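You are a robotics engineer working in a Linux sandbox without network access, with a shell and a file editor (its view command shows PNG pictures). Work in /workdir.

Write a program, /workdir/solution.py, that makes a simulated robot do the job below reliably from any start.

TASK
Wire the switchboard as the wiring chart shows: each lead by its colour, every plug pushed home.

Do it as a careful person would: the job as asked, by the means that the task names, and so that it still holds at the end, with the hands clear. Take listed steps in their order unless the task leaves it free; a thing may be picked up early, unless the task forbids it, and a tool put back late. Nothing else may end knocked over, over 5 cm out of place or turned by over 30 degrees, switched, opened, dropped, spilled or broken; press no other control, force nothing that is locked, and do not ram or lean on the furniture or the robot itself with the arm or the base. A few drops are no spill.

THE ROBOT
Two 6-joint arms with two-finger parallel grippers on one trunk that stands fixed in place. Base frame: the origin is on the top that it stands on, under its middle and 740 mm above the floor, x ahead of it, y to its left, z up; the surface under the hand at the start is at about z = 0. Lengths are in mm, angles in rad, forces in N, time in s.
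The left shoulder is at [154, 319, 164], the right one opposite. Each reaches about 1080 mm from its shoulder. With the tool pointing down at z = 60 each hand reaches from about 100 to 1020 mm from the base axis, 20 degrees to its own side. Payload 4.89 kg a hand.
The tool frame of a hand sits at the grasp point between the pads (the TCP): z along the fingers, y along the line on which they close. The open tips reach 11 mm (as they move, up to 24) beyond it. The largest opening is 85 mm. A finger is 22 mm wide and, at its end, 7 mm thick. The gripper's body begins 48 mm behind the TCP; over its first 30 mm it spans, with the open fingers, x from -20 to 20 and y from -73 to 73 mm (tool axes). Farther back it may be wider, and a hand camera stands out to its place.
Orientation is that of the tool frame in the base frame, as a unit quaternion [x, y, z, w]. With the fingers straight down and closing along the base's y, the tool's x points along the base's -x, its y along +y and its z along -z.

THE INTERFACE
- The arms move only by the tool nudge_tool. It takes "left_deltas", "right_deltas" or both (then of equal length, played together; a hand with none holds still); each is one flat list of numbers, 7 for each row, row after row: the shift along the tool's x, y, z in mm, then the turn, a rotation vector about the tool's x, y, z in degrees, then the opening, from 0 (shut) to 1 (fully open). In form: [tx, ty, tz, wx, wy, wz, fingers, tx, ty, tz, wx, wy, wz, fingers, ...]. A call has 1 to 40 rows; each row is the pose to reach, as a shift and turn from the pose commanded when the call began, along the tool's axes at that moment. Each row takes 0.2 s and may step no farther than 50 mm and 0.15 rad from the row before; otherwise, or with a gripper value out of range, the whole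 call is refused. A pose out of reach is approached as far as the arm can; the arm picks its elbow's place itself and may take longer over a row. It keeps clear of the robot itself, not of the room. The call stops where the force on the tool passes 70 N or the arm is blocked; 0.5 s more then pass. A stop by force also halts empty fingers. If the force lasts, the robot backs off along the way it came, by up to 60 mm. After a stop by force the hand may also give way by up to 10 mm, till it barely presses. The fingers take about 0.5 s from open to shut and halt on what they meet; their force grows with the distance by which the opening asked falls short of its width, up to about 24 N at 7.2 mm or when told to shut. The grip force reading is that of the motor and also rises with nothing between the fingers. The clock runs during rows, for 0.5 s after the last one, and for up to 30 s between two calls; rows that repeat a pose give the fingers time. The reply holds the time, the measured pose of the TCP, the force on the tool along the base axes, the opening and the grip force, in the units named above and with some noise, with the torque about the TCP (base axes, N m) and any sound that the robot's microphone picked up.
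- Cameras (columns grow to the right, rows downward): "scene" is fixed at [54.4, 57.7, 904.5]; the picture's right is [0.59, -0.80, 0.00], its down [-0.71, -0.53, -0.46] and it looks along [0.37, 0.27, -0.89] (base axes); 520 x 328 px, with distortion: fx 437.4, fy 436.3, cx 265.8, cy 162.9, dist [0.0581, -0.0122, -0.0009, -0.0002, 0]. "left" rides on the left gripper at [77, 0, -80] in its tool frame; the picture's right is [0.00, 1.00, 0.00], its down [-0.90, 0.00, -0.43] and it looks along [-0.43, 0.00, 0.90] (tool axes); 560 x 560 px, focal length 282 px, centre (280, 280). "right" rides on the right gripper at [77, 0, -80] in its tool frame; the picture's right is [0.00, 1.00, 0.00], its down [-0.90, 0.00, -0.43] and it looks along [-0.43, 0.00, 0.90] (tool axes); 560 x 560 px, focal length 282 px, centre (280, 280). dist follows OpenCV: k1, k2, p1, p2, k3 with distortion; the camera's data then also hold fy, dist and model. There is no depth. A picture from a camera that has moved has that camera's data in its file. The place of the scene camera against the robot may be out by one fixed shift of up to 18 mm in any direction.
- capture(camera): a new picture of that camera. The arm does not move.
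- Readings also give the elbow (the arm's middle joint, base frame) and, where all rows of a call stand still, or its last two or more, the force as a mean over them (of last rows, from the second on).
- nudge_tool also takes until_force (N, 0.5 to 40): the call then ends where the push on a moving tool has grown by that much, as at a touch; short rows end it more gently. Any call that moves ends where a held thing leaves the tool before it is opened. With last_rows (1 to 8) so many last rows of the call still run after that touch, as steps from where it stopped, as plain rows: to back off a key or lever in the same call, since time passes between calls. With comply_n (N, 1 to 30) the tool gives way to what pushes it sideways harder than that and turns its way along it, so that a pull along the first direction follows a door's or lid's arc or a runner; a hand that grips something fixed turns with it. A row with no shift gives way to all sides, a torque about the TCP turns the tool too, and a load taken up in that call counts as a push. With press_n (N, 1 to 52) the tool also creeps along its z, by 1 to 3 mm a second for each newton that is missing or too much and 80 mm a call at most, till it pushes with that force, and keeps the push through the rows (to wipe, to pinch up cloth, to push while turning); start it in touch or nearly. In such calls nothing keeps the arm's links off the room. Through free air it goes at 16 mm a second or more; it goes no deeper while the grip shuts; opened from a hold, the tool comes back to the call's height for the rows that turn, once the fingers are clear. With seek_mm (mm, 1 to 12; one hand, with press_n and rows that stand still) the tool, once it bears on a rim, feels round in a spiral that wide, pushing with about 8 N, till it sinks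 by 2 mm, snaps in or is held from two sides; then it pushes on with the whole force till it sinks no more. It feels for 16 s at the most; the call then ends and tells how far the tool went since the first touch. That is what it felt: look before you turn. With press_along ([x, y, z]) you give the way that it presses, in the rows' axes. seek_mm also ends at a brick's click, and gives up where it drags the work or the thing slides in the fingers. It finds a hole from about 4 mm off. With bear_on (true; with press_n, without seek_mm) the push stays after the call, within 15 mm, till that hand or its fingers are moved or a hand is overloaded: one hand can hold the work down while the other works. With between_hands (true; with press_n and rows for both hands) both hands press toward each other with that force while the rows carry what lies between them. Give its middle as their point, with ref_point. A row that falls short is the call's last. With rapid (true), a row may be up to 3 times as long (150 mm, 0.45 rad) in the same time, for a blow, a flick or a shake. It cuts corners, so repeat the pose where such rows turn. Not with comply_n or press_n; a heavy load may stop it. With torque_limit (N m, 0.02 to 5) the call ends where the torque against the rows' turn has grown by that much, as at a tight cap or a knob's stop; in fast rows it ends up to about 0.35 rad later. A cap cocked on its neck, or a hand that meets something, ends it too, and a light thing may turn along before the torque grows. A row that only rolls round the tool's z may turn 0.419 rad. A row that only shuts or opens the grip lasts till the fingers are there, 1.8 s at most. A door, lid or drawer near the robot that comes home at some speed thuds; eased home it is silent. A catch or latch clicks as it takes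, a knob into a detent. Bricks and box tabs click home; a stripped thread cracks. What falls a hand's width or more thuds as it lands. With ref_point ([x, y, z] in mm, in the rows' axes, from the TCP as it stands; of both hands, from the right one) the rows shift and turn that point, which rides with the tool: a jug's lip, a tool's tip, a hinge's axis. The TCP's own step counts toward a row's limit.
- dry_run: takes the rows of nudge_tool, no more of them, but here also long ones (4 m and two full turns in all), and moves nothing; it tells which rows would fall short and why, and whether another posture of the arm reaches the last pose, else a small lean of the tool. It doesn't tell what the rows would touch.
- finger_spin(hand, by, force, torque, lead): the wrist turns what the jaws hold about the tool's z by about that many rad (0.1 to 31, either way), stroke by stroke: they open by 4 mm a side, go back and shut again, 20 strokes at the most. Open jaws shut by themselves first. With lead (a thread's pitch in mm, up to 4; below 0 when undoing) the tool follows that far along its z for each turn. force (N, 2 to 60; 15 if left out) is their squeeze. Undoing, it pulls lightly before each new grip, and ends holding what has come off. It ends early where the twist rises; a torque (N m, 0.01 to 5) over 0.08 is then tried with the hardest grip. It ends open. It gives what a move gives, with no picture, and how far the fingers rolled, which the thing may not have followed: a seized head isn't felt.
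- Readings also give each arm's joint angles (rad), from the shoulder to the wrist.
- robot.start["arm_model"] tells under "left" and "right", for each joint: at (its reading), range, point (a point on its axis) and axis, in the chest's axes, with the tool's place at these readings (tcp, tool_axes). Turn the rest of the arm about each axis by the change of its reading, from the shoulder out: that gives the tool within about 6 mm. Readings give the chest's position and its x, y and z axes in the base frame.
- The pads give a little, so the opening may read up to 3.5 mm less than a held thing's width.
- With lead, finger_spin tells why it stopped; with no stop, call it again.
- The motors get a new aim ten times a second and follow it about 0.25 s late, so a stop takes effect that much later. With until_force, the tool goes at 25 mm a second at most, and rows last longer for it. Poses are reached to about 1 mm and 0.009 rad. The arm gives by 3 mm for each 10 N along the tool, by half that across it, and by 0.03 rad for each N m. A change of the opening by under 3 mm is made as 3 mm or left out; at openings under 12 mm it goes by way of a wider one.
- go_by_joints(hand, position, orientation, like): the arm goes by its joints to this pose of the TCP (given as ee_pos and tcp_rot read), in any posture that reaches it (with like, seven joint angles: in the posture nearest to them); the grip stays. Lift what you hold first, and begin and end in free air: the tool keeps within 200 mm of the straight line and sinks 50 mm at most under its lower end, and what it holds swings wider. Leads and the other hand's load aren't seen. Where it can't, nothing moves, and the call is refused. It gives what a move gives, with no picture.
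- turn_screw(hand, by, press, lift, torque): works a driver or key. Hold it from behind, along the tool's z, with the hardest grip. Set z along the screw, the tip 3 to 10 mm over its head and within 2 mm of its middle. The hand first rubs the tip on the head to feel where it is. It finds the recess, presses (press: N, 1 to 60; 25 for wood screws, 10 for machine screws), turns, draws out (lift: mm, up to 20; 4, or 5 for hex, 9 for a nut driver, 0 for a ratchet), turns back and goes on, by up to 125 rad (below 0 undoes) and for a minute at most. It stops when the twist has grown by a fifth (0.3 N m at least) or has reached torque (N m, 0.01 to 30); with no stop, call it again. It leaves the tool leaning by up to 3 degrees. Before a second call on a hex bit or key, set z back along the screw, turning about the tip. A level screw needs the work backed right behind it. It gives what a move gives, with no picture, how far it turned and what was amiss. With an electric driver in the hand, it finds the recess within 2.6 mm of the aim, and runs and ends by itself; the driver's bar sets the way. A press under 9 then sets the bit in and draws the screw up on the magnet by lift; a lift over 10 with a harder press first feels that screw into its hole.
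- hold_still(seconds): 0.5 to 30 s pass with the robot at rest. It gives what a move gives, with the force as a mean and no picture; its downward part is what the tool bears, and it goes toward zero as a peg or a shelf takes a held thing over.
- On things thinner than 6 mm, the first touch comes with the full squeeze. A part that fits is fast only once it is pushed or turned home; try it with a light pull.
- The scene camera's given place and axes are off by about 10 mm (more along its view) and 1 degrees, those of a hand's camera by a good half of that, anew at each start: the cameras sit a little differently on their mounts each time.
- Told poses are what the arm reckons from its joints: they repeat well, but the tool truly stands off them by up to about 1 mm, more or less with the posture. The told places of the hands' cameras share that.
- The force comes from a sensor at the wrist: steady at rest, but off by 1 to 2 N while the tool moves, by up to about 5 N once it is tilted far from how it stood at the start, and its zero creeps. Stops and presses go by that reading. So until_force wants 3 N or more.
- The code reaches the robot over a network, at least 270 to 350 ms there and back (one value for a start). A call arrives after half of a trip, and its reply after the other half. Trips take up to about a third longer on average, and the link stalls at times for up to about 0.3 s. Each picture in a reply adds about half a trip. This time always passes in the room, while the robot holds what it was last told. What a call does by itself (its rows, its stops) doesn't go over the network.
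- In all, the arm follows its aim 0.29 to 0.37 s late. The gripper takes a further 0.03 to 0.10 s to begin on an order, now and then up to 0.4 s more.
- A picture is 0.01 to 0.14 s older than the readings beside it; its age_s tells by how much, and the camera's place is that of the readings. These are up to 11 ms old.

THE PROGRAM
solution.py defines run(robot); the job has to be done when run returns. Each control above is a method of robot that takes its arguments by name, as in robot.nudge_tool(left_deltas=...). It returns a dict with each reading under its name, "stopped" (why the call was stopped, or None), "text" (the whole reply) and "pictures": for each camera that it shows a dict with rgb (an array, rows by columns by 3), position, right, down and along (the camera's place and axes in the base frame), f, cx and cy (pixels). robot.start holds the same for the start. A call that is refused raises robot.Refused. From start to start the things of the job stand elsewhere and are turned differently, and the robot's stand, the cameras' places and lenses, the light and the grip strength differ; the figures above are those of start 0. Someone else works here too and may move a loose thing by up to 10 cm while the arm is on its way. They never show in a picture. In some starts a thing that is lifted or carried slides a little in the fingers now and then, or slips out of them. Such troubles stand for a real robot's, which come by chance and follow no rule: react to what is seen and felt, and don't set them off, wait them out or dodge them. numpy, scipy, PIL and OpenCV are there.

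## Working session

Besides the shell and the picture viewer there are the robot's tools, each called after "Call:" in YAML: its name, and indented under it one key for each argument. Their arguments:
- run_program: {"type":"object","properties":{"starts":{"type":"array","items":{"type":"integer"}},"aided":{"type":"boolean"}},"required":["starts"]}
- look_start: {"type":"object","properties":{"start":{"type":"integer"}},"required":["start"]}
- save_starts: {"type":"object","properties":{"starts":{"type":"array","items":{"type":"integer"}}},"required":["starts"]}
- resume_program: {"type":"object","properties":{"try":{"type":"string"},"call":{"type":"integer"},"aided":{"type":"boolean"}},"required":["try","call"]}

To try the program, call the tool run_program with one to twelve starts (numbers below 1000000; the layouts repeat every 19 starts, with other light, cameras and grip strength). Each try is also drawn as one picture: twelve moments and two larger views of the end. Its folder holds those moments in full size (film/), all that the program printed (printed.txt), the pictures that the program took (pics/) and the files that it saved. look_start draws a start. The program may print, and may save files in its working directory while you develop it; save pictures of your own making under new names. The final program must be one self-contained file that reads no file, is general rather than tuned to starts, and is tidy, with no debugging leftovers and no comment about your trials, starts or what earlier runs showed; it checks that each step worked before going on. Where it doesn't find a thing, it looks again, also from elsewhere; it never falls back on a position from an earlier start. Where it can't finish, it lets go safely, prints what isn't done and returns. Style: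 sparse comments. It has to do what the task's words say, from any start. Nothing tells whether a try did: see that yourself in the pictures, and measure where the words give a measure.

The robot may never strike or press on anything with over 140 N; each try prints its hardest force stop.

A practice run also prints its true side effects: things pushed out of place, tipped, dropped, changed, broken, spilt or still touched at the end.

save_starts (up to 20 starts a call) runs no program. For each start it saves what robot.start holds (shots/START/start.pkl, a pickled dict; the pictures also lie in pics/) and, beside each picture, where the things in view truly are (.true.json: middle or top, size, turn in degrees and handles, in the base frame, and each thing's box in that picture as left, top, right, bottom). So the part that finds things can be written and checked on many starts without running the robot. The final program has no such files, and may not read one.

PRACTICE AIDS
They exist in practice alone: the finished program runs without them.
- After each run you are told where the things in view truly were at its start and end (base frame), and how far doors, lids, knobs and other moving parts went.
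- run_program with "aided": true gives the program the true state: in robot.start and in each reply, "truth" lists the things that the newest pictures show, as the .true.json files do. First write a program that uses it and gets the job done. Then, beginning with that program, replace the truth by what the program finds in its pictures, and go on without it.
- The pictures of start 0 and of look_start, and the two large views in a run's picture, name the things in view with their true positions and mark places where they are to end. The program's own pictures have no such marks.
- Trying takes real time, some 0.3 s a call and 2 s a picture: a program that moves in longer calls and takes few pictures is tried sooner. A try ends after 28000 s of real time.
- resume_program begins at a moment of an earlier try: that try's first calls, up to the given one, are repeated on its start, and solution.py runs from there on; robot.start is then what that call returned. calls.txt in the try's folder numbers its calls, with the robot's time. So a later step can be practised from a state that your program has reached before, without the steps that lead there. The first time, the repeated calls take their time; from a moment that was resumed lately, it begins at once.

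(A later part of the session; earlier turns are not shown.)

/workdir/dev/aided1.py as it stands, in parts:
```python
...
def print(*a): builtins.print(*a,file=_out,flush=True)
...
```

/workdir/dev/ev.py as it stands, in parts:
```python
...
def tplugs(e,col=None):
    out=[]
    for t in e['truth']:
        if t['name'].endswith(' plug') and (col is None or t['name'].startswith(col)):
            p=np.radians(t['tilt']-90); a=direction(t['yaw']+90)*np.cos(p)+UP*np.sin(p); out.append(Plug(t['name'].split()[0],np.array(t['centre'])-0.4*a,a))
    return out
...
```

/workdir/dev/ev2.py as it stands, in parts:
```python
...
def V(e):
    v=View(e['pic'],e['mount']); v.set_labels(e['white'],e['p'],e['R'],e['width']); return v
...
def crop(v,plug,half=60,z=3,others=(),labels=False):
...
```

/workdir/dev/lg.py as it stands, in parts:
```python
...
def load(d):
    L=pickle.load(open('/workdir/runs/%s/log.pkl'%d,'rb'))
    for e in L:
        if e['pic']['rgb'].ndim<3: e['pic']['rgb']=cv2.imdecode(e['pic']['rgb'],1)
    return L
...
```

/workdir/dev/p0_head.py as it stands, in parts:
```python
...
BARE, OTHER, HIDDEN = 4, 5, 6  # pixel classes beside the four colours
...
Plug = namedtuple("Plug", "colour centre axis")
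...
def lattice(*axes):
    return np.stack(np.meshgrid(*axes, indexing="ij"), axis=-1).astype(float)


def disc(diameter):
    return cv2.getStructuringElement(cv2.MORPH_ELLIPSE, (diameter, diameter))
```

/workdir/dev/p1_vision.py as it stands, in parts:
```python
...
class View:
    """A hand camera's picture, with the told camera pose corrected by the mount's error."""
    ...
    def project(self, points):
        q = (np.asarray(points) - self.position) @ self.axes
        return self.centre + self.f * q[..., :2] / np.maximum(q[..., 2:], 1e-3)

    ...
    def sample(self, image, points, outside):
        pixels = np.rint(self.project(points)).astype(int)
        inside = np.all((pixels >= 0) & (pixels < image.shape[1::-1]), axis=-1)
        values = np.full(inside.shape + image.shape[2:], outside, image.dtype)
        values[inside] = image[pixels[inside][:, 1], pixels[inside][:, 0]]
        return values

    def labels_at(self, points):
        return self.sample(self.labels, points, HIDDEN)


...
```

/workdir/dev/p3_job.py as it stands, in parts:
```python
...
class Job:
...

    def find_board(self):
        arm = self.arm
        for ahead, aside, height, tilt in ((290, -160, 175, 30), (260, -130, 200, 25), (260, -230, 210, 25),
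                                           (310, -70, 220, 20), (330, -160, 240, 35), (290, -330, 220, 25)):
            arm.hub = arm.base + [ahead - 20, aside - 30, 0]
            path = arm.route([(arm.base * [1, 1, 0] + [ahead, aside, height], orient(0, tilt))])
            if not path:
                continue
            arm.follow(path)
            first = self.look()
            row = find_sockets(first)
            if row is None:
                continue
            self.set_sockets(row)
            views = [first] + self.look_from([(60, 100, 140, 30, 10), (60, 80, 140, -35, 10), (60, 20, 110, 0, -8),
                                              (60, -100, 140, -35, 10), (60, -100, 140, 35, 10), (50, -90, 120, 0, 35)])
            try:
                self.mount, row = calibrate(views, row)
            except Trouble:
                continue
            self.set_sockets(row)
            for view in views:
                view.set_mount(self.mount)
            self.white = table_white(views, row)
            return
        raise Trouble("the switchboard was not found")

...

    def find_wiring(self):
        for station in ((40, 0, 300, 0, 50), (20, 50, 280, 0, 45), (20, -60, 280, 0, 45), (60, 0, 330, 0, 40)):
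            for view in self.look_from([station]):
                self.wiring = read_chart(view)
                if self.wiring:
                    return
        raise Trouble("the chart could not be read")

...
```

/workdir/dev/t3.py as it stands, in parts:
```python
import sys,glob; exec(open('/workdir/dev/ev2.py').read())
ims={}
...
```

Call:
run_program:
  starts: [66,85,64,20,34,37,31,32,33,35]
  aided: true

```text
start 66: the program ran to its end; ended at 633 s after 431 calls; force stops 0; side effects: none; picture: runs/018_start66/film.png
truly, at the start (base frame, mm): brown lead middle [318.0, 117.0, 3.0]; brown plug middle [386.0, 159.0, 6.0], turned -84.0 degrees; brown plug middle [393.0, 91.0, 6.0], turned -84.0 degrees; red lead middle [285.0, 429.0, 5.0]; red plug middle [360.0, 415.0, 6.0], turned -127.0 degrees; red plug middle [326.0, 359.0, 6.0], turned -126.0 degrees; yellow lead middle [311.0, 254.0, 3.0]; yellow plug middle [374.0, 304.0, 6.0], turned -77.0 degrees; yellow plug middle [389.0, 238.0, 6.0], turned -77.0 degrees; blue lead middle [250.0, 241.0, 3.0]; blue plug middle [363.0, 469.0, 7.0], turned -84.0 degrees; blue plug middle [393.0, 14.0, 6.0], turned -90.0 degrees; pump plunger middle [430.0, -95.0, 60.0], turned -90.0 degrees; pump barrel middle [360.0, -95.0, 52.0], turned -90.0 degrees; dip tube middle [285.0, -95.0, 57.0], turned -90.0 degrees; starch bottle middle [310.0, -245.0, 64.0], turned -90.0 degrees
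truly, at the end (base frame, mm): brown lead middle [349.0, 401.0, 26.0]; brown plug middle [417.0, 460.0, 36.0], turned -90.0 degrees; brown plug middle [417.0, 340.0, 35.0], turned -91.0 degrees; red lead middle [346.0, 255.0, 25.0]; red plug middle [417.0, 290.0, 36.0], turned -90.0 degrees; red plug middle [417.0, 220.0, 36.0], turned -90.0 degrees; yellow lead middle [346.0, 134.0, 26.0]; yellow plug middle [417.0, 170.0, 36.0], turned -89.0 degrees; yellow plug middle [417.0, 100.0, 36.0], turned -90.0 degrees; blue lead middle [269.0, 232.0, 11.0]; blue plug middle [417.0, 410.0, 36.0], turned -90.0 degrees; blue plug middle [417.0, 50.0, 36.0], turned -90.0 degrees; dip tube middle [285.0, -95.0, 57.0], turned -90.0 degrees; pump barrel middle [360.0, -95.0, 52.0], turned -90.0 degrees; pump plunger middle [430.0, -95.0, 60.0], turned -90.0 degrees; starch bottle middle [310.0, -245.0, 64.0], turned -90.0 degrees

start 85: the program ran to its end; ended at 583 s after 408 calls; force stops 0; side effects: none; picture: runs/018_start85/film.png
truly, at the start (base frame, mm): brown lead middle [318.0, 117.0, 3.0]; brown plug middle [386.0, 159.0, 6.0], turned -84.0 degrees; brown plug middle [393.0, 91.0, 6.0], turned -84.0 degrees; red lead middle [285.0, 429.0, 5.0]; red plug middle [360.0, 415.0, 6.0], turned -127.0 degrees; red plug middle [326.0, 359.0, 6.0], turned -126.0 degrees; yellow lead middle [311.0, 254.0, 3.0]; yellow plug middle [374.0, 304.0, 6.0], turned -77.0 degrees; yellow plug middle [389.0, 238.0, 6.0], turned -77.0 degrees; blue lead middle [250.0, 241.0, 3.0]; blue plug middle [363.0, 469.0, 7.0], turned -84.0 degrees; blue plug middle [393.0, 14.0, 6.0], turned -90.0 degrees; pump plunger middle [430.0, -95.0, 60.0], turned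 -90.0 degrees; pump barrel middle [360.0, -95.0, 52.0], turned -90.0 degrees; dip tube middle [285.0, -95.0, 57.0], turned -90.0 degrees; wiring chart middle [638.0, 255.0, 132.0], turned -90.0 degrees
truly, at the end (base frame, mm): brown lead middle [349.0, 401.0, 28.0]; brown plug middle [417.0, 340.0, 36.0], turned -90.0 degrees; red lead middle [346.0, 255.0, 27.0]; red plug middle [417.0, 290.0, 36.0], turned -90.0 degrees; red plug middle [417.0, 220.0, 36.0], turned -90.0 degrees; yellow lead middle [345.0, 135.0, 30.0]; yellow plug middle [417.0, 170.0, 36.0], turned -90.0 degrees; yellow plug middle [417.0, 100.0, 36.0], turned -90.0 degrees; blue lead middle [269.0, 231.0, 11.0]; blue plug middle [417.0, 410.0, 36.0], turned -90.0 degrees; blue plug middle [417.0, 50.0, 36.0], turned -90.0 degrees; dip tube middle [285.0, -95.0, 57.0], turned -90.0 degrees; pump barrel middle [360.0, -95.0, 52.0], turned -90.0 degrees; pump plunger middle [430.0, -95.0, 60.0], turned -90.0 degrees; starch bottle middle [310.0, -245.0, 64.0], turned -90.0 degrees; spray head middle [445.0, -300.0, 25.0], turned -90.0 degrees

start 64: the program ran to its end; ended at 628 s after 403 calls; force stops 0; side effects: none; picture: runs/018_start64/film.png
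truly, at the start (base frame, mm): brown lead middle [240.0, 91.0, 6.0]; brown plug middle [265.0, 167.0, 10.0], turned -43.0 degrees; brown plug middle [318.0, 117.0, 6.0], turned -47.0 degrees; red lead middle [256.0, 380.0, 3.0]; red plug middle [334.0, 396.0, 6.0], turned -104.0 degrees; red plug middle [318.0, 330.0, 6.0], turned -103.0 degrees; yellow lead middle [285.0, 201.0, 3.0]; yellow plug middle [348.0, 251.0, 6.0], turned -77.0 degrees; yellow plug middle [363.0, 184.0, 6.0], turned -77.0 degrees; blue lead middle [233.0, 199.0, 2.0]; blue plug middle [328.0, 442.0, 6.0], turned -82.0 degrees; blue plug middle [395.0, -3.0, 6.0], turned -82.0 degrees; pump plunger middle [430.0, -95.0, 60.0], turned -90.0 degrees; pump barrel middle [360.0, -95.0, 52.0], turned -90.0 degrees; wiring chart middle [633.0, 250.0, 132.0], turned -91.0 degrees; dip tube middle [285.0, -95.0, 57.0], turned -90.0 degrees
truly, at the end (base frame, mm): brown lead middle [349.0, 401.0, 27.0]; brown plug middle [417.0, 340.0, 36.0], turned -90.0 degrees; red lead middle [345.0, 254.0, 29.0]; red plug middle [417.0, 290.0, 36.0], turned -90.0 degrees; red plug middle [417.0, 220.0, 36.0], turned -90.0 degrees; yellow lead middle [345.0, 135.0, 29.0]; yellow plug middle [417.0, 170.0, 36.0], turned -90.0 degrees; yellow plug middle [417.0, 100.0, 36.0], turned -90.0 degrees; blue lead middle [272.0, 215.0, 10.0]; blue plug middle [417.0, 410.0, 36.0], turned -90.0 degrees; blue plug middle [417.0, 50.0, 36.0], turned -90.0 degrees; dip tube middle [285.0, -95.0, 57.0], turned -90.0 degrees; pump barrel middle [360.0, -95.0, 52.0], turned -90.0 degrees; pump plunger middle [430.0, -95.0, 60.0], turned -90.0 degrees; starch bottle middle [310.0, -245.0, 64.0], turned -90.0 degrees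; leaflet middle [629.0, -265.0, 133.0], turned -90.0 degrees

start 20: the program ran to its end; ended at 640 s after 412 calls; force stops 0; side effects: none; picture: runs/018_start20/film.png
truly, at the start (base frame, mm): brown lead middle [305.0, 111.0, 3.0]; brown plug middle [383.0, 130.0, 6.0], turned -102.0 degrees; brown plug middle [369.0, 63.0, 6.0], turned -101.0 degrees; red lead middle [258.0, 361.0, 3.0]; red plug middle [323.0, 407.0, 6.0], turned -80.0 degrees; red plug middle [335.0, 340.0, 6.0], turned -80.0 degrees; yellow lead middle [284.0, 204.0, 3.0]; yellow plug middle [326.0, 272.0, 6.0], turned -56.0 degrees; yellow plug middle [363.0, 215.0, 6.0], turned -56.0 degrees; blue lead middle [245.0, 257.0, 2.0]; blue plug middle [379.0, 478.0, 6.0], turned -92.0 degrees; blue plug middle [366.0, 29.0, 6.0], turned -92.0 degrees; pump plunger middle [430.0, -95.0, 60.0], turned -90.0 degrees; pump barrel middle [360.0, -95.0, 52.0], turned -90.0 degrees; dip tube middle [285.0, -95.0, 57.0], turned -90.0 degrees; wiring chart middle [637.0, 312.0, 132.0], turned -89.0 degrees
truly, at the end (base frame, mm): brown lead middle [349.0, 401.0, 27.0]; brown plug middle [417.0, 340.0, 36.0], turned -90.0 degrees; red lead middle [346.0, 255.0, 25.0]; red plug middle [417.0, 290.0, 36.0], turned -90.0 degrees; yellow lead middle [345.0, 135.0, 28.0]; yellow plug middle [417.0, 170.0, 36.0], turned -90.0 degrees; yellow plug middle [417.0, 100.0, 36.0], turned -90.0 degrees; blue lead middle [268.0, 241.0, 11.0]; blue plug middle [417.0, 410.0, 36.0], turned -90.0 degrees; blue plug middle [417.0, 50.0, 36.0], turned -90.0 degrees; dip tube middle [285.0, -95.0, 57.0], turned -90.0 degrees; pump barrel middle [360.0, -95.0, 52.0], turned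 -90.0 degrees; pump plunger middle [430.0, -95.0, 60.0], turned -90.0 degrees; starch bottle middle [310.0, -245.0, 64.0], turned -90.0 degrees; spray head middle [445.0, -299.0, 25.0], turned -90.0 degrees; thumb button middle [210.0, -185.0, 14.0], turned -90.0 degrees

start 34: the program ran to its end; ended at 646 s after 445 calls; force stops 0; side effects: none; picture: runs/018_start34/film.png
truly, at the start (base frame, mm): brown lead middle [302.0, 97.0, 3.0]; brown plug middle [351.0, 157.0, 6.0], turned -60.0 degrees; brown plug middle [385.0, 98.0, 6.0], turned -60.0 degrees; red lead middle [263.0, 395.0, 3.0]; red plug middle [342.0, 392.0, 6.0], turned -118.0 degrees; red plug middle [310.0, 331.0, 6.0], turned -118.0 degrees; yellow lead middle [304.0, 280.0, 3.0]; yellow plug middle [381.0, 300.0, 6.0], turned -101.0 degrees; yellow plug middle [368.0, 234.0, 6.0], turned -101.0 degrees; blue lead middle [229.0, 292.0, 2.0]; blue plug middle [371.0, 508.0, 6.0], turned -94.0 degrees; blue plug middle [342.0, 59.0, 6.0], turned -94.0 degrees; wiring chart middle [637.0, 189.0, 132.0], turned -89.0 degrees; pump plunger middle [430.0, -95.0, 60.0], turned -90.0 degrees; pump barrel middle [360.0, -95.0, 52.0], turned -90.0 degrees; dip tube middle [285.0, -95.0, 57.0], turned -90.0 degrees
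truly, at the end (base frame, mm): brown lead middle [349.0, 403.0, 28.0]; brown plug middle [417.0, 340.0, 36.0], turned -91.0 degrees; red lead middle [345.0, 255.0, 30.0]; red plug middle [417.0, 290.0, 36.0], turned -90.0 degrees; yellow lead middle [346.0, 134.0, 26.0]; yellow plug middle [417.0, 170.0, 36.0], turned -90.0 degrees; yellow plug middle [417.0, 100.0, 36.0], turned -90.0 degrees; blue lead middle [267.0, 239.0, 10.0]; blue plug middle [417.0, 410.0, 36.0], turned -90.0 degrees; blue plug middle [417.0, 50.0, 36.0], turned -90.0 degrees; dip tube middle [285.0, -95.0, 57.0], turned -90.0 degrees; pump barrel middle [360.0, -95.0, 52.0], turned -90.0 degrees; pump plunger middle [430.0, -95.0, 60.0], turned -90.0 degrees; starch bottle middle [310.0, -245.0, 64.0], turned -90.0 degrees; leaflet middle [629.0, -265.0, 133.0], turned -90.0 degrees; spray head middle [445.0, -300.0, 25.0], turned -90.0 degrees

start 37: the program ran to its end; ended at 683 s after 450 calls; force stops 0; side effects: none; picture: runs/018_start37/film.png
truly, at the start (base frame, mm): brown lead middle [318.0, 163.0, 3.0]; brown plug middle [394.0, 191.0, 6.0], turned -93.0 degrees; brown plug middle [387.0, 123.0, 6.0], turned -95.0 degrees; red lead middle [250.0, 334.0, 3.0]; red plug middle [306.0, 392.0, 6.0], turned -66.0 degrees; red plug middle [325.0, 337.0, 6.0], turned -60.0 degrees; yellow lead middle [262.0, 261.0, 4.0]; yellow plug middle [341.0, 273.0, 6.0], turned -105.0 degrees; yellow plug middle [322.0, 212.0, 6.0], turned -103.0 degrees; blue lead middle [230.0, 194.0, 2.0]; blue plug middle [315.0, 439.0, 6.0], turned -80.0 degrees; blue plug middle [396.0, -4.0, 6.0], turned -80.0 degrees; pump plunger middle [430.0, -95.0, 60.0], turned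 -90.0 degrees; pump barrel middle [360.0, -95.0, 52.0], turned -90.0 degrees; dip tube middle [285.0, -95.0, 57.0], turned -90.0 degrees; wiring chart middle [638.0, 255.0, 132.0], turned -90.0 degrees
truly, at the end (base frame, mm): brown lead middle [349.0, 401.0, 26.0]; brown plug middle [417.0, 340.0, 35.0], turned -91.0 degrees; red lead middle [345.0, 254.0, 29.0]; red plug middle [417.0, 290.0, 36.0], turned -90.0 degrees; red plug middle [417.0, 220.0, 36.0], turned -90.0 degrees; yellow lead middle [346.0, 134.0, 26.0]; yellow plug middle [417.0, 170.0, 36.0], turned -90.0 degrees; yellow plug middle [417.0, 100.0, 36.0], turned -90.0 degrees; blue lead middle [272.0, 212.0, 10.0]; blue plug middle [417.0, 410.0, 36.0], turned -90.0 degrees; blue plug middle [417.0, 50.0, 35.0], turned -90.0 degrees; dip tube middle [285.0, -95.0, 57.0], turned -90.0 degrees; pump barrel middle [360.0, -95.0, 52.0], turned -90.0 degrees; pump plunger middle [430.0, -95.0, 60.0], turned -90.0 degrees; leaflet middle [629.0, -265.0, 133.0], turned -90.0 degrees; starch bottle middle [310.0, -245.0, 64.0], turned -90.0 degrees

start 31: the program ran to its end; ended at 604 s after 401 calls; force stops 0; side effects: none; picture: runs/018_start31/film.png
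truly, at the start (base frame, mm): brown lead middle [231.0, 122.0, 5.0]; brown plug middle [278.0, 184.0, 6.0], turned -63.0 degrees; brown plug middle [312.0, 128.0, 6.0], turned -63.0 degrees; red lead middle [283.0, 387.0, 3.0]; red plug middle [361.0, 386.0, 6.0], turned -115.0 degrees; red plug middle [339.0, 335.0, 6.0], turned -109.0 degrees; yellow lead middle [295.0, 226.0, 3.0]; yellow plug middle [367.0, 249.0, 6.0], turned -91.0 degrees; yellow plug middle [366.0, 181.0, 6.0], turned -91.0 degrees; blue lead middle [233.0, 310.0, 3.0]; blue plug middle [397.0, 519.0, 6.0], turned -93.0 degrees; blue plug middle [335.0, 68.0, 6.0], turned -101.0 degrees; pump plunger middle [430.0, -95.0, 60.0], turned -90.0 degrees; pump barrel middle [360.0, -95.0, 52.0], turned -90.0 degrees; dip tube middle [285.0, -95.0, 57.0], turned -90.0 degrees; wiring chart middle [638.0, 255.0, 132.0], turned -90.0 degrees
truly, at the end (base frame, mm): brown lead middle [349.0, 401.0, 26.0]; brown plug middle [417.0, 340.0, 36.0], turned -90.0 degrees; red lead middle [345.0, 254.0, 29.0]; red plug middle [417.0, 290.0, 36.0], turned -90.0 degrees; red plug middle [417.0, 220.0, 36.0], turned -90.0 degrees; yellow lead middle [346.0, 145.0, 28.0]; yellow plug middle [417.0, 170.0, 36.0], turned -90.0 degrees; yellow plug middle [417.0, 100.0, 36.0], turned -90.0 degrees; blue lead middle [267.0, 238.0, 10.0]; blue plug middle [417.0, 410.0, 36.0], turned -90.0 degrees; blue plug middle [417.0, 50.0, 36.0], turned -90.0 degrees; dip tube middle [285.0, -95.0, 57.0], turned -90.0 degrees; pump barrel middle [360.0, -95.0, 52.0], turned -90.0 degrees; pump plunger middle [430.0, -95.0, 60.0], turned -90.0 degrees; starch bottle middle [310.0, -245.0, 64.0], turned -90.0 degrees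; leaflet middle [629.0, -265.0, 133.0], turned -90.0 degrees

start 32: the program ran to its end; ended at 604 s after 408 calls; force stops 0; side effects: none; picture: runs/018_start32/film.png
truly, at the start (base frame, mm): brown lead middle [232.0, 207.0, 4.0]; brown plug middle [303.0, 244.0, 7.0], turned -87.0 degrees; brown plug middle [307.0, 176.0, 6.0], turned -87.0 degrees; red lead middle [287.0, 406.0, 3.0]; red plug middle [366.0, 415.0, 6.0], turned -109.0 degrees; red plug middle [344.0, 350.0, 6.0], turned -109.0 degrees; yellow lead middle [286.0, 229.0, 3.0]; yellow plug middle [344.0, 283.0, 6.0], turned -72.0 degrees; yellow plug middle [365.0, 218.0, 6.0], turned -72.0 degrees; blue lead middle [212.0, 294.0, 2.0]; blue plug middle [340.0, 518.0, 6.0], turned -90.0 degrees; blue plug middle [340.0, 68.0, 6.0], turned -90.0 degrees; pump plunger middle [430.0, -95.0, 60.0], turned -90.0 degrees; pump barrel middle [360.0, -95.0, 52.0], turned -90.0 degrees; dip tube middle [285.0, -95.0, 57.0], turned -90.0 degrees; leaflet middle [629.0, -265.0, 133.0], turned -90.0 degrees
truly, at the end (base frame, mm): brown lead middle [349.0, 401.0, 28.0]; brown plug middle [417.0, 340.0, 36.0], turned -91.0 degrees; red lead middle [345.0, 254.0, 29.0]; red plug middle [417.0, 290.0, 36.0], turned -90.0 degrees; yellow lead middle [345.0, 135.0, 29.0]; yellow plug middle [417.0, 170.0, 36.0], turned -90.0 degrees; yellow plug middle [417.0, 100.0, 36.0], turned -91.0 degrees; blue lead middle [267.0, 239.0, 11.0]; blue plug middle [417.0, 410.0, 36.0], turned -90.0 degrees; blue plug middle [417.0, 50.0, 36.0], turned -90.0 degrees; dip tube middle [285.0, -95.0, 57.0], turned -90.0 degrees; pump barrel middle [360.0, -95.0, 52.0], turned -90.0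 degrees; pump plunger middle [430.0, -95.0, 60.0], turned -90.0 degrees; leaflet middle [629.0, -265.0, 133.0], turned -90.0 degrees; starch bottle middle [310.0, -245.0, 64.0], turned -90.0 degrees; spray head middle [445.0, -300.0, 25.0], turned -90.0 degrees

start 33: the program ran to its end; ended at 644 s after 433 calls; force stops 0; side effects: none; picture: runs/018_start33/film.png
truly, at the start (base frame, mm): brown lead middle [280.0, 122.0, 3.0]; brown plug middle [358.0, 142.0, 6.0], turned -100.0 degrees; brown plug middle [346.0, 75.0, 6.0], turned -100.0 degrees; red lead middle [269.0, 350.0, 3.0]; red plug middle [340.0, 384.0, 6.0], turned -90.0 degrees; red plug middle [341.0, 316.0, 6.0], turned -90.0 degrees; yellow lead middle [257.0, 226.0, 3.0]; yellow plug middle [322.0, 272.0, 6.0], turned -80.0 degrees; yellow plug middle [334.0, 205.0, 6.0], turned -80.0 degrees; blue lead middle [239.0, 269.0, 2.0]; blue plug middle [368.0, 493.0, 6.0], turned -90.0 degrees; blue plug middle [367.0, 43.0, 6.0], turned -90.0 degrees; pump plunger middle [430.0, -95.0, 60.0], turned -90.0 degrees; pump barrel middle [360.0, -95.0, 52.0], turned -90.0 degrees; dip tube middle [285.0, -95.0, 57.0], turned -90.0 degrees; wiring chart middle [638.0, 246.0, 132.0], turned -88.0 degrees
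truly, at the end (base frame, mm): brown lead middle [349.0, 400.0, 26.0]; brown plug middle [417.0, 460.0, 36.0], turned -90.0 degrees; brown plug middle [417.0, 340.0, 35.0], turned -90.0 degrees; red lead middle [345.0, 255.0, 28.0]; red plug middle [417.0, 290.0, 36.0], turned -90.0 degrees; red plug middle [417.0, 220.0, 36.0], turned -90.0 degrees; yellow lead middle [345.0, 134.0, 26.0]; yellow plug middle [417.0, 170.0, 36.0], turned -90.0 degrees; yellow plug middle [417.0, 100.0, 36.0], turned -90.0 degrees; blue lead middle [267.0, 240.0, 10.0]; blue plug middle [417.0, 410.0, 36.0], turned -90.0 degrees; blue plug middle [417.0, 50.0, 36.0], turned -90.0 degrees; dip tube middle [285.0, -95.0, 57.0], turned -90.0 degrees; pump barrel middle [360.0, -95.0, 52.0], turned -90.0 degrees; pump plunger middle [430.0, -95.0, 60.0], turned -90.0 degrees; leaflet middle [629.0, -265.0, 133.0], turned -90.0 degrees

start 35: the program ran to its end; ended at 602 s after 407 calls; force stops 0; side effects: none; picture: runs/018_start35/film.png
truly, at the start (base frame, mm): brown lead middle [232.0, 152.0, 3.0]; brown plug middle [301.0, 193.0, 6.0], turned -83.0 degrees; brown plug middle [308.0, 126.0, 6.0], turned -85.0 degrees; red lead middle [263.0, 385.0, 3.0]; red plug middle [342.0, 386.0, 6.0], turned -115.0 degrees; red plug middle [314.0, 324.0, 6.0], turned -115.0 degrees; yellow lead middle [297.0, 209.0, 3.0]; yellow plug middle [354.0, 265.0, 6.0], turned -71.0 degrees; yellow plug middle [377.0, 201.0, 6.0], turned -71.0 degrees; blue lead middle [205.0, 235.0, 2.0]; blue plug middle [360.0, 442.0, 6.0], turned -97.0 degrees; blue plug middle [303.0, -4.0, 6.0], turned -97.0 degrees; pump plunger middle [430.0, -95.0, 60.0], turned -90.0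 degrees; wiring chart middle [638.0, 255.0, 132.0], turned -90.0 degrees; pump barrel middle [360.0, -95.0, 52.0], turned -90.0 degrees; dip tube middle [285.0, -95.0, 57.0], turned -90.0 degrees
truly, at the end (base frame, mm): brown lead middle [349.0, 401.0, 27.0]; brown plug middle [417.0, 340.0, 36.0], turned -90.0 degrees; red lead middle [345.0, 255.0, 28.0]; red plug middle [417.0, 290.0, 36.0], turned -90.0 degrees; red plug middle [417.0, 220.0, 36.0], turned -90.0 degrees; yellow lead middle [345.0, 134.0, 29.0]; yellow plug middle [417.0, 170.0, 36.0], turned -89.0 degrees; yellow plug middle [417.0, 100.0, 36.0], turned -90.0 degrees; blue lead middle [266.0, 233.0, 10.0]; blue plug middle [417.0, 410.0, 36.0], turned -90.0 degrees; blue plug middle [417.0, 50.0, 36.0], turned -90.0 degrees; dip tube middle [285.0, -95.0, 57.0], turned -90.0 degrees; pump barrel middle [360.0, -95.0, 52.0], turned -90.0 degrees; pump plunger middle [430.0, -95.0, 60.0], turned -90.0 degrees; starch bottle middle [310.0, -245.0, 64.0], turned -90.0 degrees; leaflet middle [629.0, -265.0, 133.0], turned -90.0 degrees
```

```bash
cd /workdir && python3 dev/sum.py 018; grep -H -E "bend" runs/018_*/out.txt | awk '{printf "%s %.0f; ",substr($1,15,3),$3}'; cp solution.py dev/v018_hooks.py
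```

```text
== 018_start20 wire 8 park 1 again 7 cord 0 aside 0 seek 0 wide 0 ['END cpu 41 ']
== 018_start31 wire 8 park 1 again 7 cord 0 aside 0 seek 0 wide 0 ['END cpu 51 ']
== 018_start32 wire 8 park 1 again 7 cord 0 aside 0 seek 0 wide 0 ['END cpu 49 ']
    57 hold err holds held(-2.8,17.7,t2) TRUE held(-3.1,17.0,t6) w12.0
    63 hold err holds held(-2.8,17.7,t2) TRUE held(-2.1,17.0,t6) w12.0
== 018_start33 wire 8 park 1 again 7 cord 0 aside 0 seek 0 wide 0 ['END cpu 47 ']
    34 hold err holds held(-2.9,17.8,t1) TRUE held(-4.0,16.9,t-3) w11.9
== 018_start34 wire 9 park 1 again 7 cord 0 aside 1 seek 0 wide 0 ['END cpu 47 ']
    74 holds held(-11.4,20.3,t6) !!NO TRUE held(-11.6,20.0,t5) w13.3
== 018_start35 wire 8 park 1 again 7 cord 0 aside 0 seek 0 wide 0 ['END cpu 48 ']
    57 hold err holds held(-3.0,17.0,t2) TRUE held(-3.9,16.3,t6) w12.4
    63 hold err holds held(-3.0,17.0,t2) TRUE held(-4.2,16.1,t6) w12.0
== 018_start37 wire 8 park 1 again 9 cord 0 aside 0 seek 0 wide 0 ['END cpu 50 ']
== 018_start64 wire 8 park 1 again 7 cord 0 aside 0 seek 0 wide 0 ['END cpu 40 ']
== 018_start66 wire 8 park 1 again 8 cord 0 aside 0 seek 0 wide 0 ['END cpu 44 ']
== 018_start85 wire 8 park 1 again 7 cord 0 aside 0 seek 0 wide 0 ['END cpu 44 ']
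20/ -21; 20/ 34; 31/ 19; 32/ 34; 33/ -27; 33/ 33; 34/ -29; 34/ 36; 35/ 42; 37/ -25; 37/ 32; 64/ 32; 66/ -21; 66/ -23; 66/ 39; 85/ -28; 85/ 38; 
```

View /workdir/v/show.png

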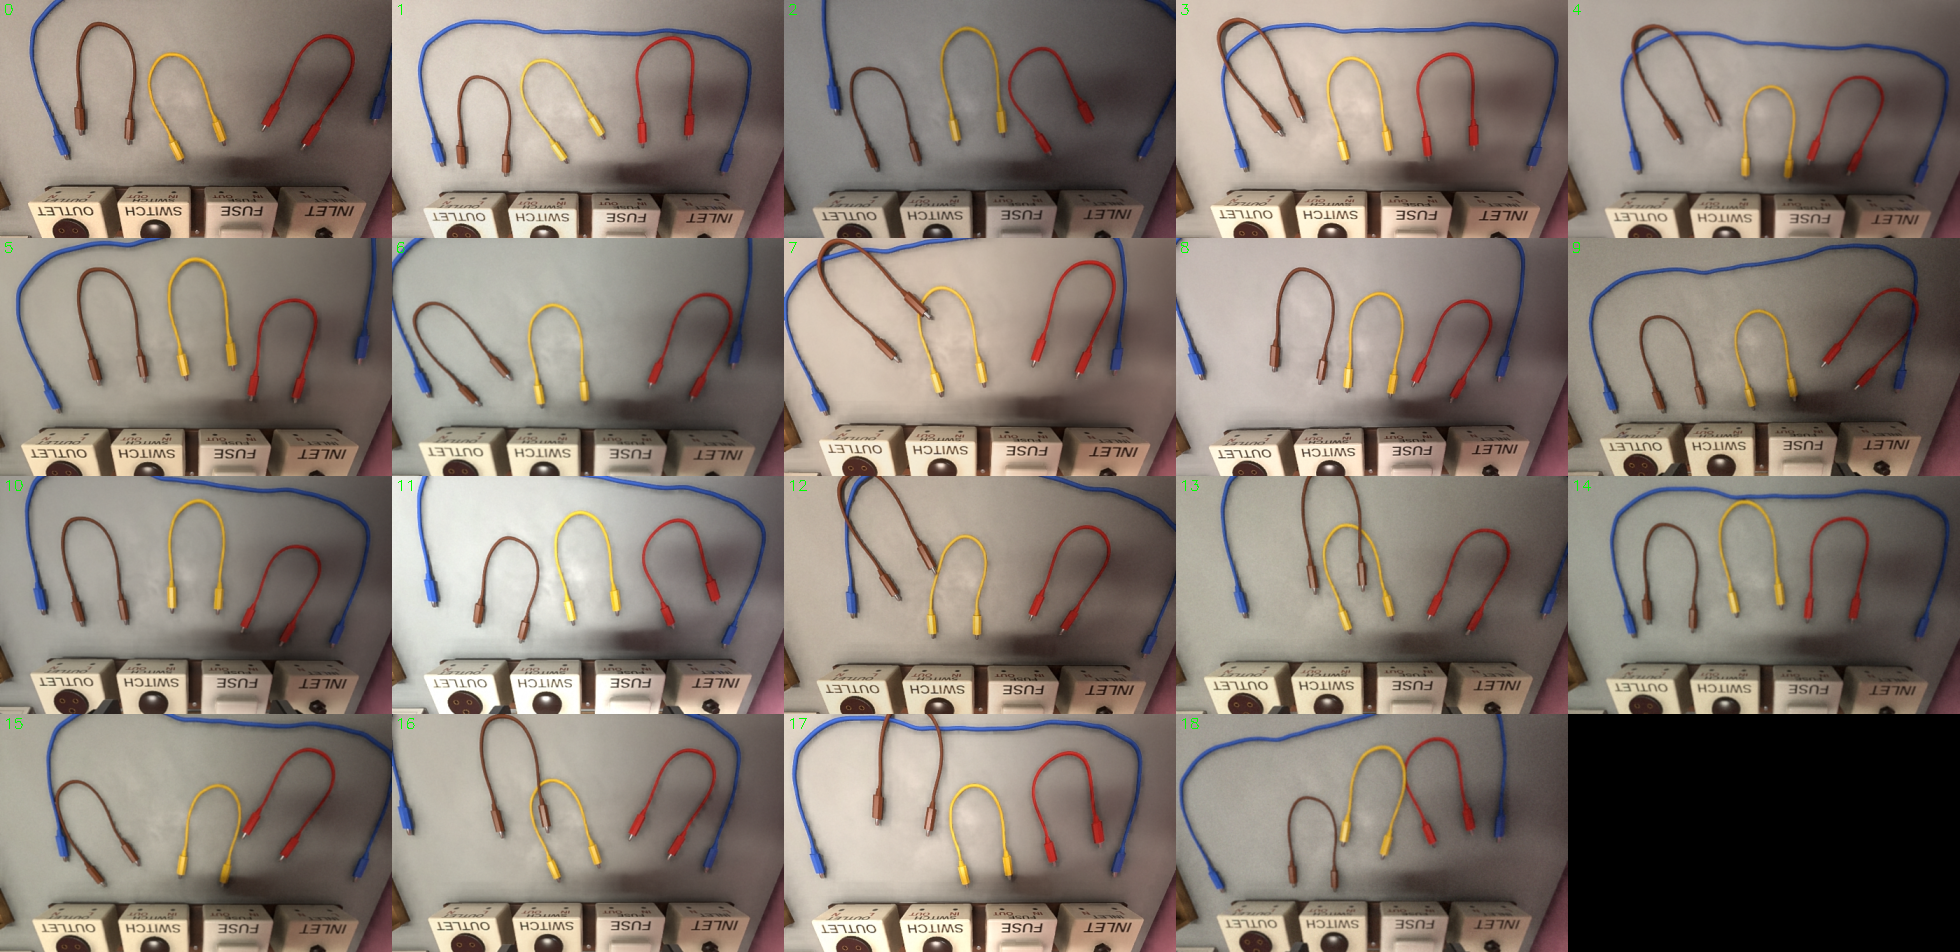

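```bash
cd /workdir && cat > dev/t4.py <<'E'
import sys,glob; exec(open('/workdir/dev/ev2.py').read())
ims={}
for d in sorted(glob.glob('/workdir/runs/01[2-8]_start*')):
    s=int(d.split('start')[1])%19
    try: L=load(d.split('/')[-1]); e=[e for e in L if e['tag']=='find_board'][0]; c=[e for e in L if e['tag']=='find_wiring'][-1]
    except Exception: continue
    v=View(e['pic'],L[-1]['mount'])
    g=lattice(np.arange(66,14,-0.7),np.arange(490,20,-0.7)); P=np.stack([g[...,0]*0+430,g[...,1],g[...,0]],-1); px=v.project(P).astype(np.float32)
    face=cv2.remap(bgr(e),px[...,0],px[...,1],cv2.INTER_CUBIC)
    cv2.putText(face,str(s),(3,14),0,0.5,(0,255,0),1); ims[s]=face
ims=[ims[k] for k in sorted(ims)]
while len(ims)%2: ims.append(ims[0]*0)
cv2.imwrite('/workdir/v/show.png',np.vstack([np.hstack(ims[i:i+2]) for i in range(0,len(ims),2)]))
cv2.imwrite('/workdir/v/chart.png',cv2.resize(bgr(c)[::-1,::-1],None,fx=1.6,fy=1.6))
E
python3 dev/t4.py; grep -B6 -A12 '!!NO' runs/018_start34/out.txt | cut -c1-160; grep -n -A4 push_again runs/018_start37/out.txt | cut -c1-130 | head -50
```

```text
     press 21  SNAP [414.1 456.5  54.3] F[-18.3   4.5   4.4]
    out 1 brown -0.6
   read_scene 3 views in013456 proud[] [br(377,385,6 h-15 p1) bl(342,57,6 h-5 p-0)]
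  > wire [[0 2] ] t387
    plan_grip br(377,385,6 h-15 p1) [G(11, 18, 0, 6, 0) 0.0]
     close_on [-0.3  0.4 -0.7] w13.3 F[-0.6 -0.1  1. ]
    holds held(-11.4,20.3,t6) !!NO TRUE held(-11.6,20.0,t5) w13.3
   > lay_aside [held(-11.4,20.3,t6) br(377,385,6 h-15 p1) ] t406
     free_spot [352.6 367.9  25. ]
   read_scene 3 views in013456 proud[] [br(366,363,6 h-31 p1) bl(342,57,6 h-5 p0)]
  > wire [[0 2] ] t426
    plan_grip br(366,363,6 h-31 p1) [G(3, 22, 0, 0, 0) 0.0]
     close_on [ 0.   0.4 -0.6] w12.7 F[-0.6 -0.1  2.1]
    holds held(-3.3,18.0,t-1) TRUE held(-3.1,17.0,t-1) w12.3
   > insert [held(-3.3,18.0,t-1) 2 ] t444
     holds held(-3.3,18.0,t-1) TRUE held(-2.3,17.0,t-1) w12.3
     press 21  SNAP [414.2 339.9  53.6] F[-13.8   5.6   0.5]
    out 1 brown -0.8
   read_scene 3 views in0123456 proud[] [bl(342,57,6 h-5 p0)]
82: > push_again [2 br(412,340,36 h-0 p-0)] t434
83-   close_on [0.1 0.3 0.5] w11.9 F[-0.1 -1.9  0.7]
84-   press 25  none [408.5 340.   52.8] F[-25.3   0.1   5.6]
85-    out 1 brown -0.1
86-    out 3 brown 7.0
--
88: > push_again [2 br(408,340,36 h-1 p0)] t467
89-   close_on [-0.4 -0.2  0.2] w11.9 F[0.5 0.1 0.1]
90-   press 25  none [402.6 339.8  52.4] F[-24.6   0.3   4.1]
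91-    out 1 brown 0.4
92-    out 3 brown 4.3
--
104: > push_again [6 ye(415,100,36 h0 p-0)] t539
105-   close_on [ 0.1 -0.3 -0.3] w11.9 F[-0.7  2.4  0. ]
106-   press 25  none [412.   99.7  53. ] F[-25.5   2.2   6.8]
107-    out 1 yellow 1.0
108: > push_again [5 ye(416,170,36 h1 p-0)] t559
109-   close_on [ 0.1 -0.3  0.4] w12.8 F[-0.6 -2.4 -0.4]
110-   press 25  none [412.6 170.   53. ] F[-25.4  -1.6   6. ]
111-    out 1 yellow 1.2
112: > push_again [4 re(417,220,36 h0 p-0)] t576
113-   close_on [ 0.  -0.2 -0.6] w11.9 F[ 0.1 -0.7 -0.7]
114-   press 25  none [413.2 219.8  52.5] F[-22.8  -0.7   6.2]
115-    out 1 red 0.2
116: > push_again [3 re(415,290,36 h0 p-0)] t598
117-   close_on [-0.1 -0.3  0.2] w12.8 F[ 0.1 -0.4 -0.2]
118-   press 25  none [412.8 289.8  53.1] F[-25.9  -0.2   6.9]
119-    out 1 red 0.2
120: > push_again [1 bl(415,410,36 h1 p0)] t614
121-   close_on [ 0.2 -0.3 -0.1] w11.9 F[-0.3  0.5  0. ]
122-   press 25  none [411.4 409.6  53. ] F[-24.2   0.5   5. ]
123-    out 1 blue -0.4
124: > push_again [0 br(415,460,36 h1 p0)] t635
125-   close_on [ 0.1 -0.5 -0. ] w11.9 F[ 0.  -1.5 -0.1]
126-   press 25  none [411.7 456.6  52.8] F[-25.2   0.5   5. ]
127-    out 1 brown -0.2
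128: > push_again [2 br(410,340,36 h-1 p0)] t653
129-   close_on [-0.5  0.1 -0.1] w11.9 F[-1.2  0.8  0.1]
130-   press 25  none [405.8 340.4  53.2] F[-26.6   1.5   7.4]
131-    out 1 brown 0.2
132-    out 3 brown 4.3
```

View /workdir/v/show.png

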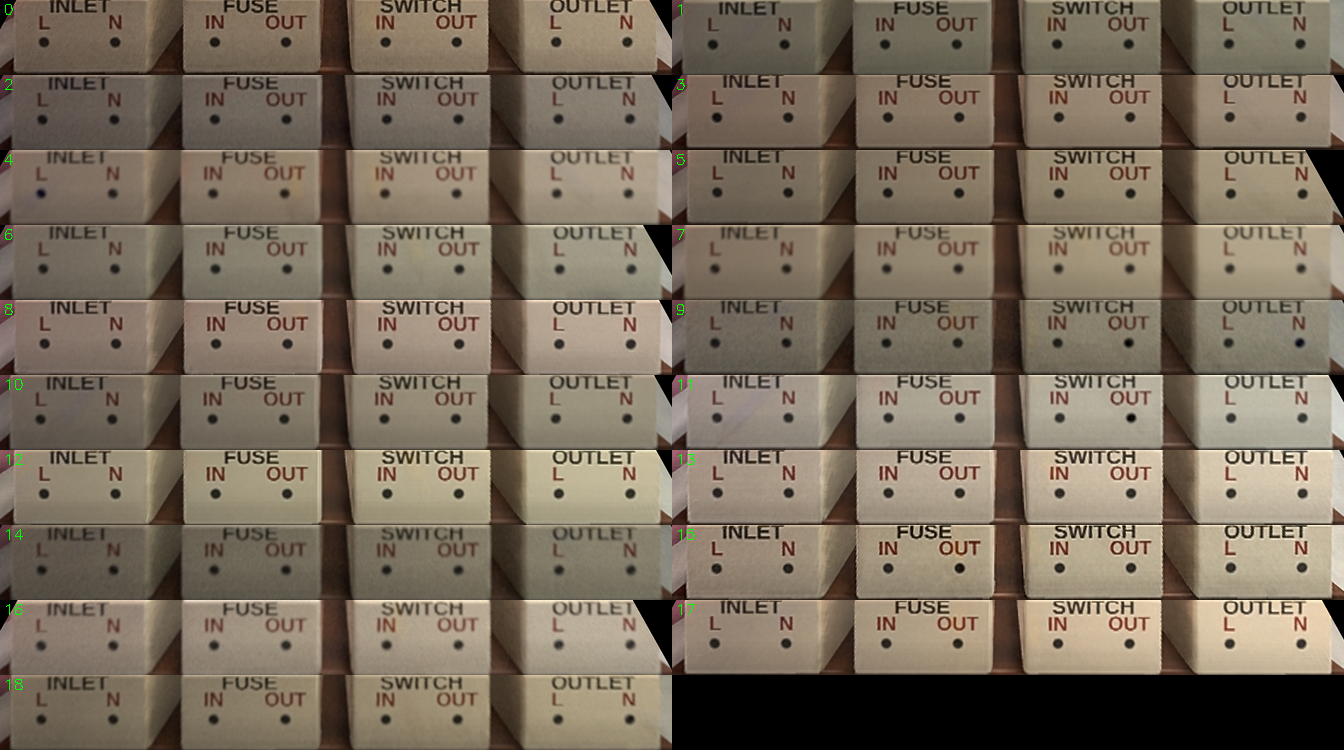

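View /workdir/v/chart.png

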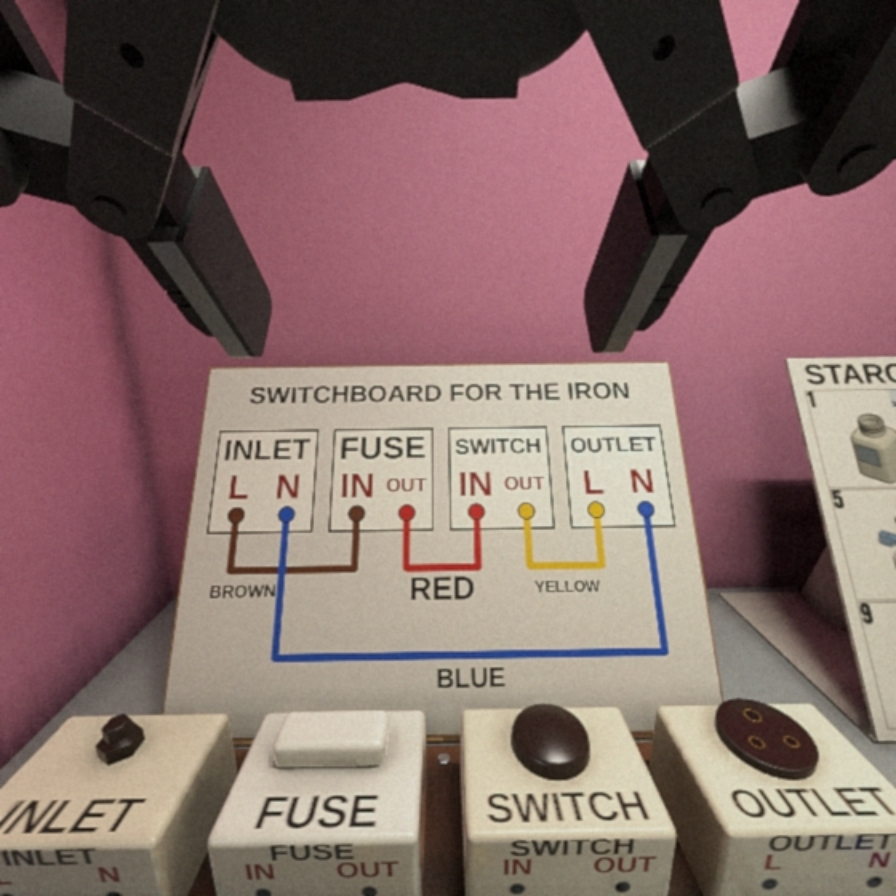

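```bash
cd /workdir && cat > dev/t5.py <<'E'
import sys,glob; exec(open('/workdir/dev/ev2.py').read())
L=load(sys.argv[1]); t0,t1=float(sys.argv[2]),float(sys.argv[3]); y=float(sys.argv[4]); col=sys.argv[5]
E=[e for e in L if t0<=e['time']<=t1 and e['tag'] in('survey','leave_plug')]
pl=Plug(col,np.array([416.3,y,36.]),np.array([1.,0,0]))
a=[crop(V(e),pl,50,3) for e in E[:6]]; b=[crop(V(e),pl,50,3,labels=True) for e in E[:6]]
cv2.imwrite('/workdir/v/show.png',np.vstack([np.hstack(a),np.hstack(b)]))
E
python3 dev/t5.py 018_start37 415 467 340 brown
```

```text
(no output)
```

View /workdir/v/show.png

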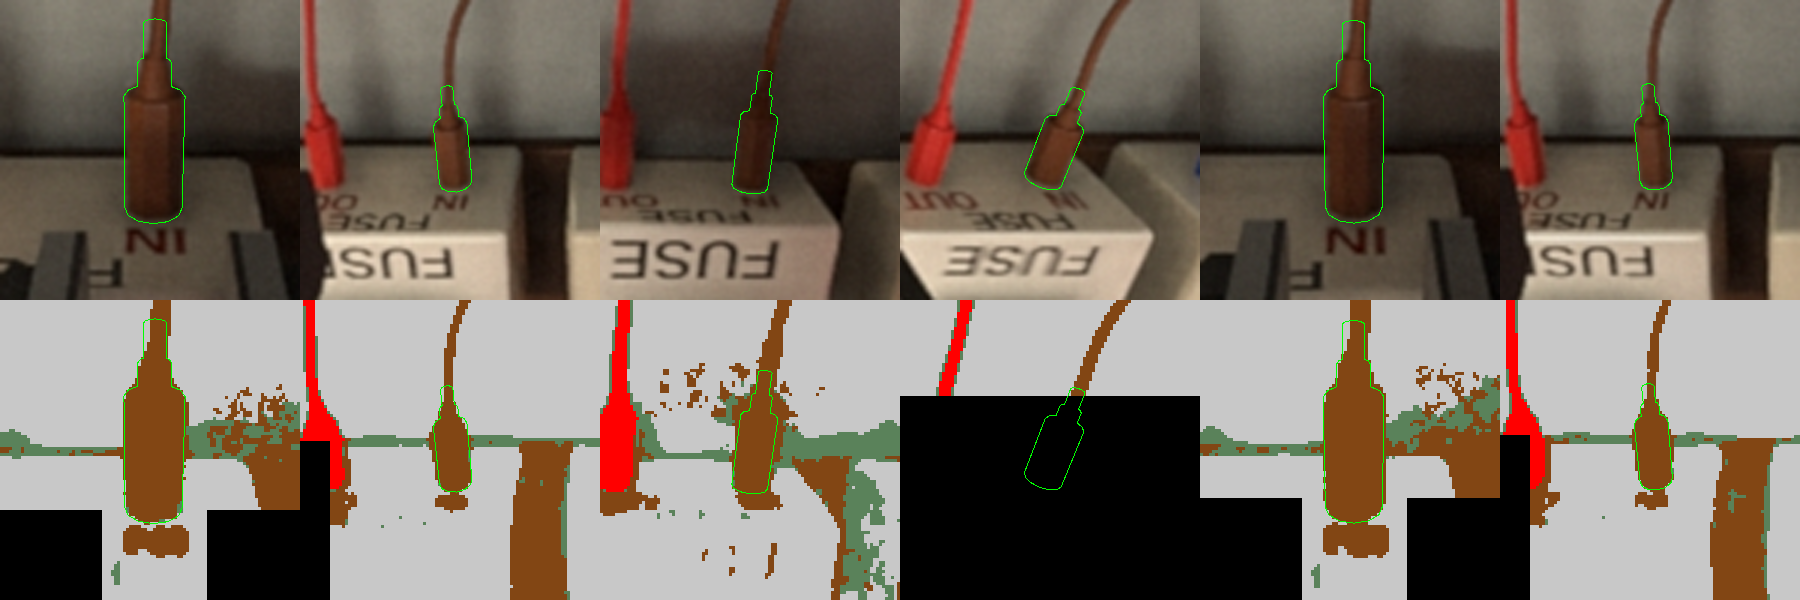

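```bash
cd /workdir && cat > dev/t6.py <<'E'
import sys,glob; exec(open('/workdir/dev/ev2.py').read())
rng=np.random.default_rng(0)
B=[];S=[]
for ri,d in enumerate(sorted(glob.glob('/workdir/runs/01[3-8]_start*'))):
    L=load(d.split('/')[-1])
    for e in L:
        if e['tag'] not in('survey','pick','holds','leave_plug') or rng.random()<0.6: continue
        v=V(e); x=(cv2.GaussianBlur(v.rgb.astype(np.float32),(0,0),0.8)+3)/e['white']; t=x.sum(2); F=np.dstack([(x[...,0]-x[...,1])/t,(x[...,1]-x[...,2])/t,t])
        for pl in tplugs(e,'brown'):
            if e['tag']=='holds': continue
            P=pl.centre+np.outer(np.linspace(-9,9,10),pl.axis); lab=v.labels_at(P); f=v.sample(F,P,0)[np.isin(lab,(0,1,4,5))]
            B.append(np.c_[f,np.full(len(f),ri)])
        # bare table: far from strongly coloured pixels
        strong=cv2.dilate(((np.abs(F[...,0])>0.15)|(np.abs(F[...,1])>0.1)).astype(np.uint8),disc(9))
        P=np.c_[rng.uniform(200,405,1500),rng.uniform(0,540,1500),np.zeros(1500)]
        ok=(v.sample(strong,P,1)==0)&(v.labels_at(P)!=HIDDEN); f=v.sample(F,P,0)[ok]; S.append(np.c_[f,np.full(len(f),ri)])
B=np.concatenate(B);S=np.concatenate(S); np.savez('/tmp/col.npz',B=B,S=S)
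np.set_printoptions(precision=3)
for lo,hi in((0,.4),(.4,.6),(.6,.8),(.8,1),(1,1.25),(1.25,1.5),(1.5,2),(2,2.5),(2.5,9)):
    b=B[(B[:,2]>=lo)&(B[:,2]<hi)]; s=S[(S[:,2]>=lo)&(S[:,2]<hi)]
    print(lo,hi,len(b),np.percentile(b[:,0],[0.5,2,10,50,98]) if len(b) else '',len(s),np.percentile(s[:,0],[50,90,99,99.9]) if len(s) else '', np.percentile(s[:,1],[1,50,99]) if len(s) else '')
E
python3 dev/t6.py
```

```text
0 0.4 15 [0.218 0.22  0.228 0.266 0.343] 1 [0.061 0.061 0.061 0.061] [0.017 0.017 0.017]
0.4 0.6 961 [0.167 0.181 0.214 0.265 0.324] 55 [0.088 0.113 0.13  0.131] [-0.054 -0.002  0.033]
0.6 0.8 2066 [0.126 0.152 0.197 0.227 0.291] 2493 [0.085 0.116 0.131 0.142] [-0.046 -0.01   0.023]
0.8 1 1636 [0.108 0.13  0.177 0.213 0.259] 16756 [0.078 0.107 0.127 0.136] [-0.041 -0.012  0.017]
1 1.25 3349 [0.111 0.14  0.167 0.213 0.245] 41618 [0.055 0.08  0.109 0.139] [-0.031 -0.008  0.017]
1.25 1.5 2667 [0.097 0.116 0.145 0.198 0.234] 65006 [0.035 0.052 0.077 0.134] [-0.02  -0.006  0.017]
1.5 2 2591 [0.075 0.083 0.106 0.144 0.202] 175789 [0.021 0.034 0.048 0.099] [-0.014 -0.003  0.009]
2 2.5 1771 [0.06  0.062 0.069 0.095 0.134] 203597 [0.009 0.016 0.024 0.046] [-0.009 -0.001  0.007]
2.5 9 449 [0.041 0.044 0.054 0.067 0.092] 658300 [0.    0.004 0.01  0.015] [-0.008 -0.002  0.004]
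```

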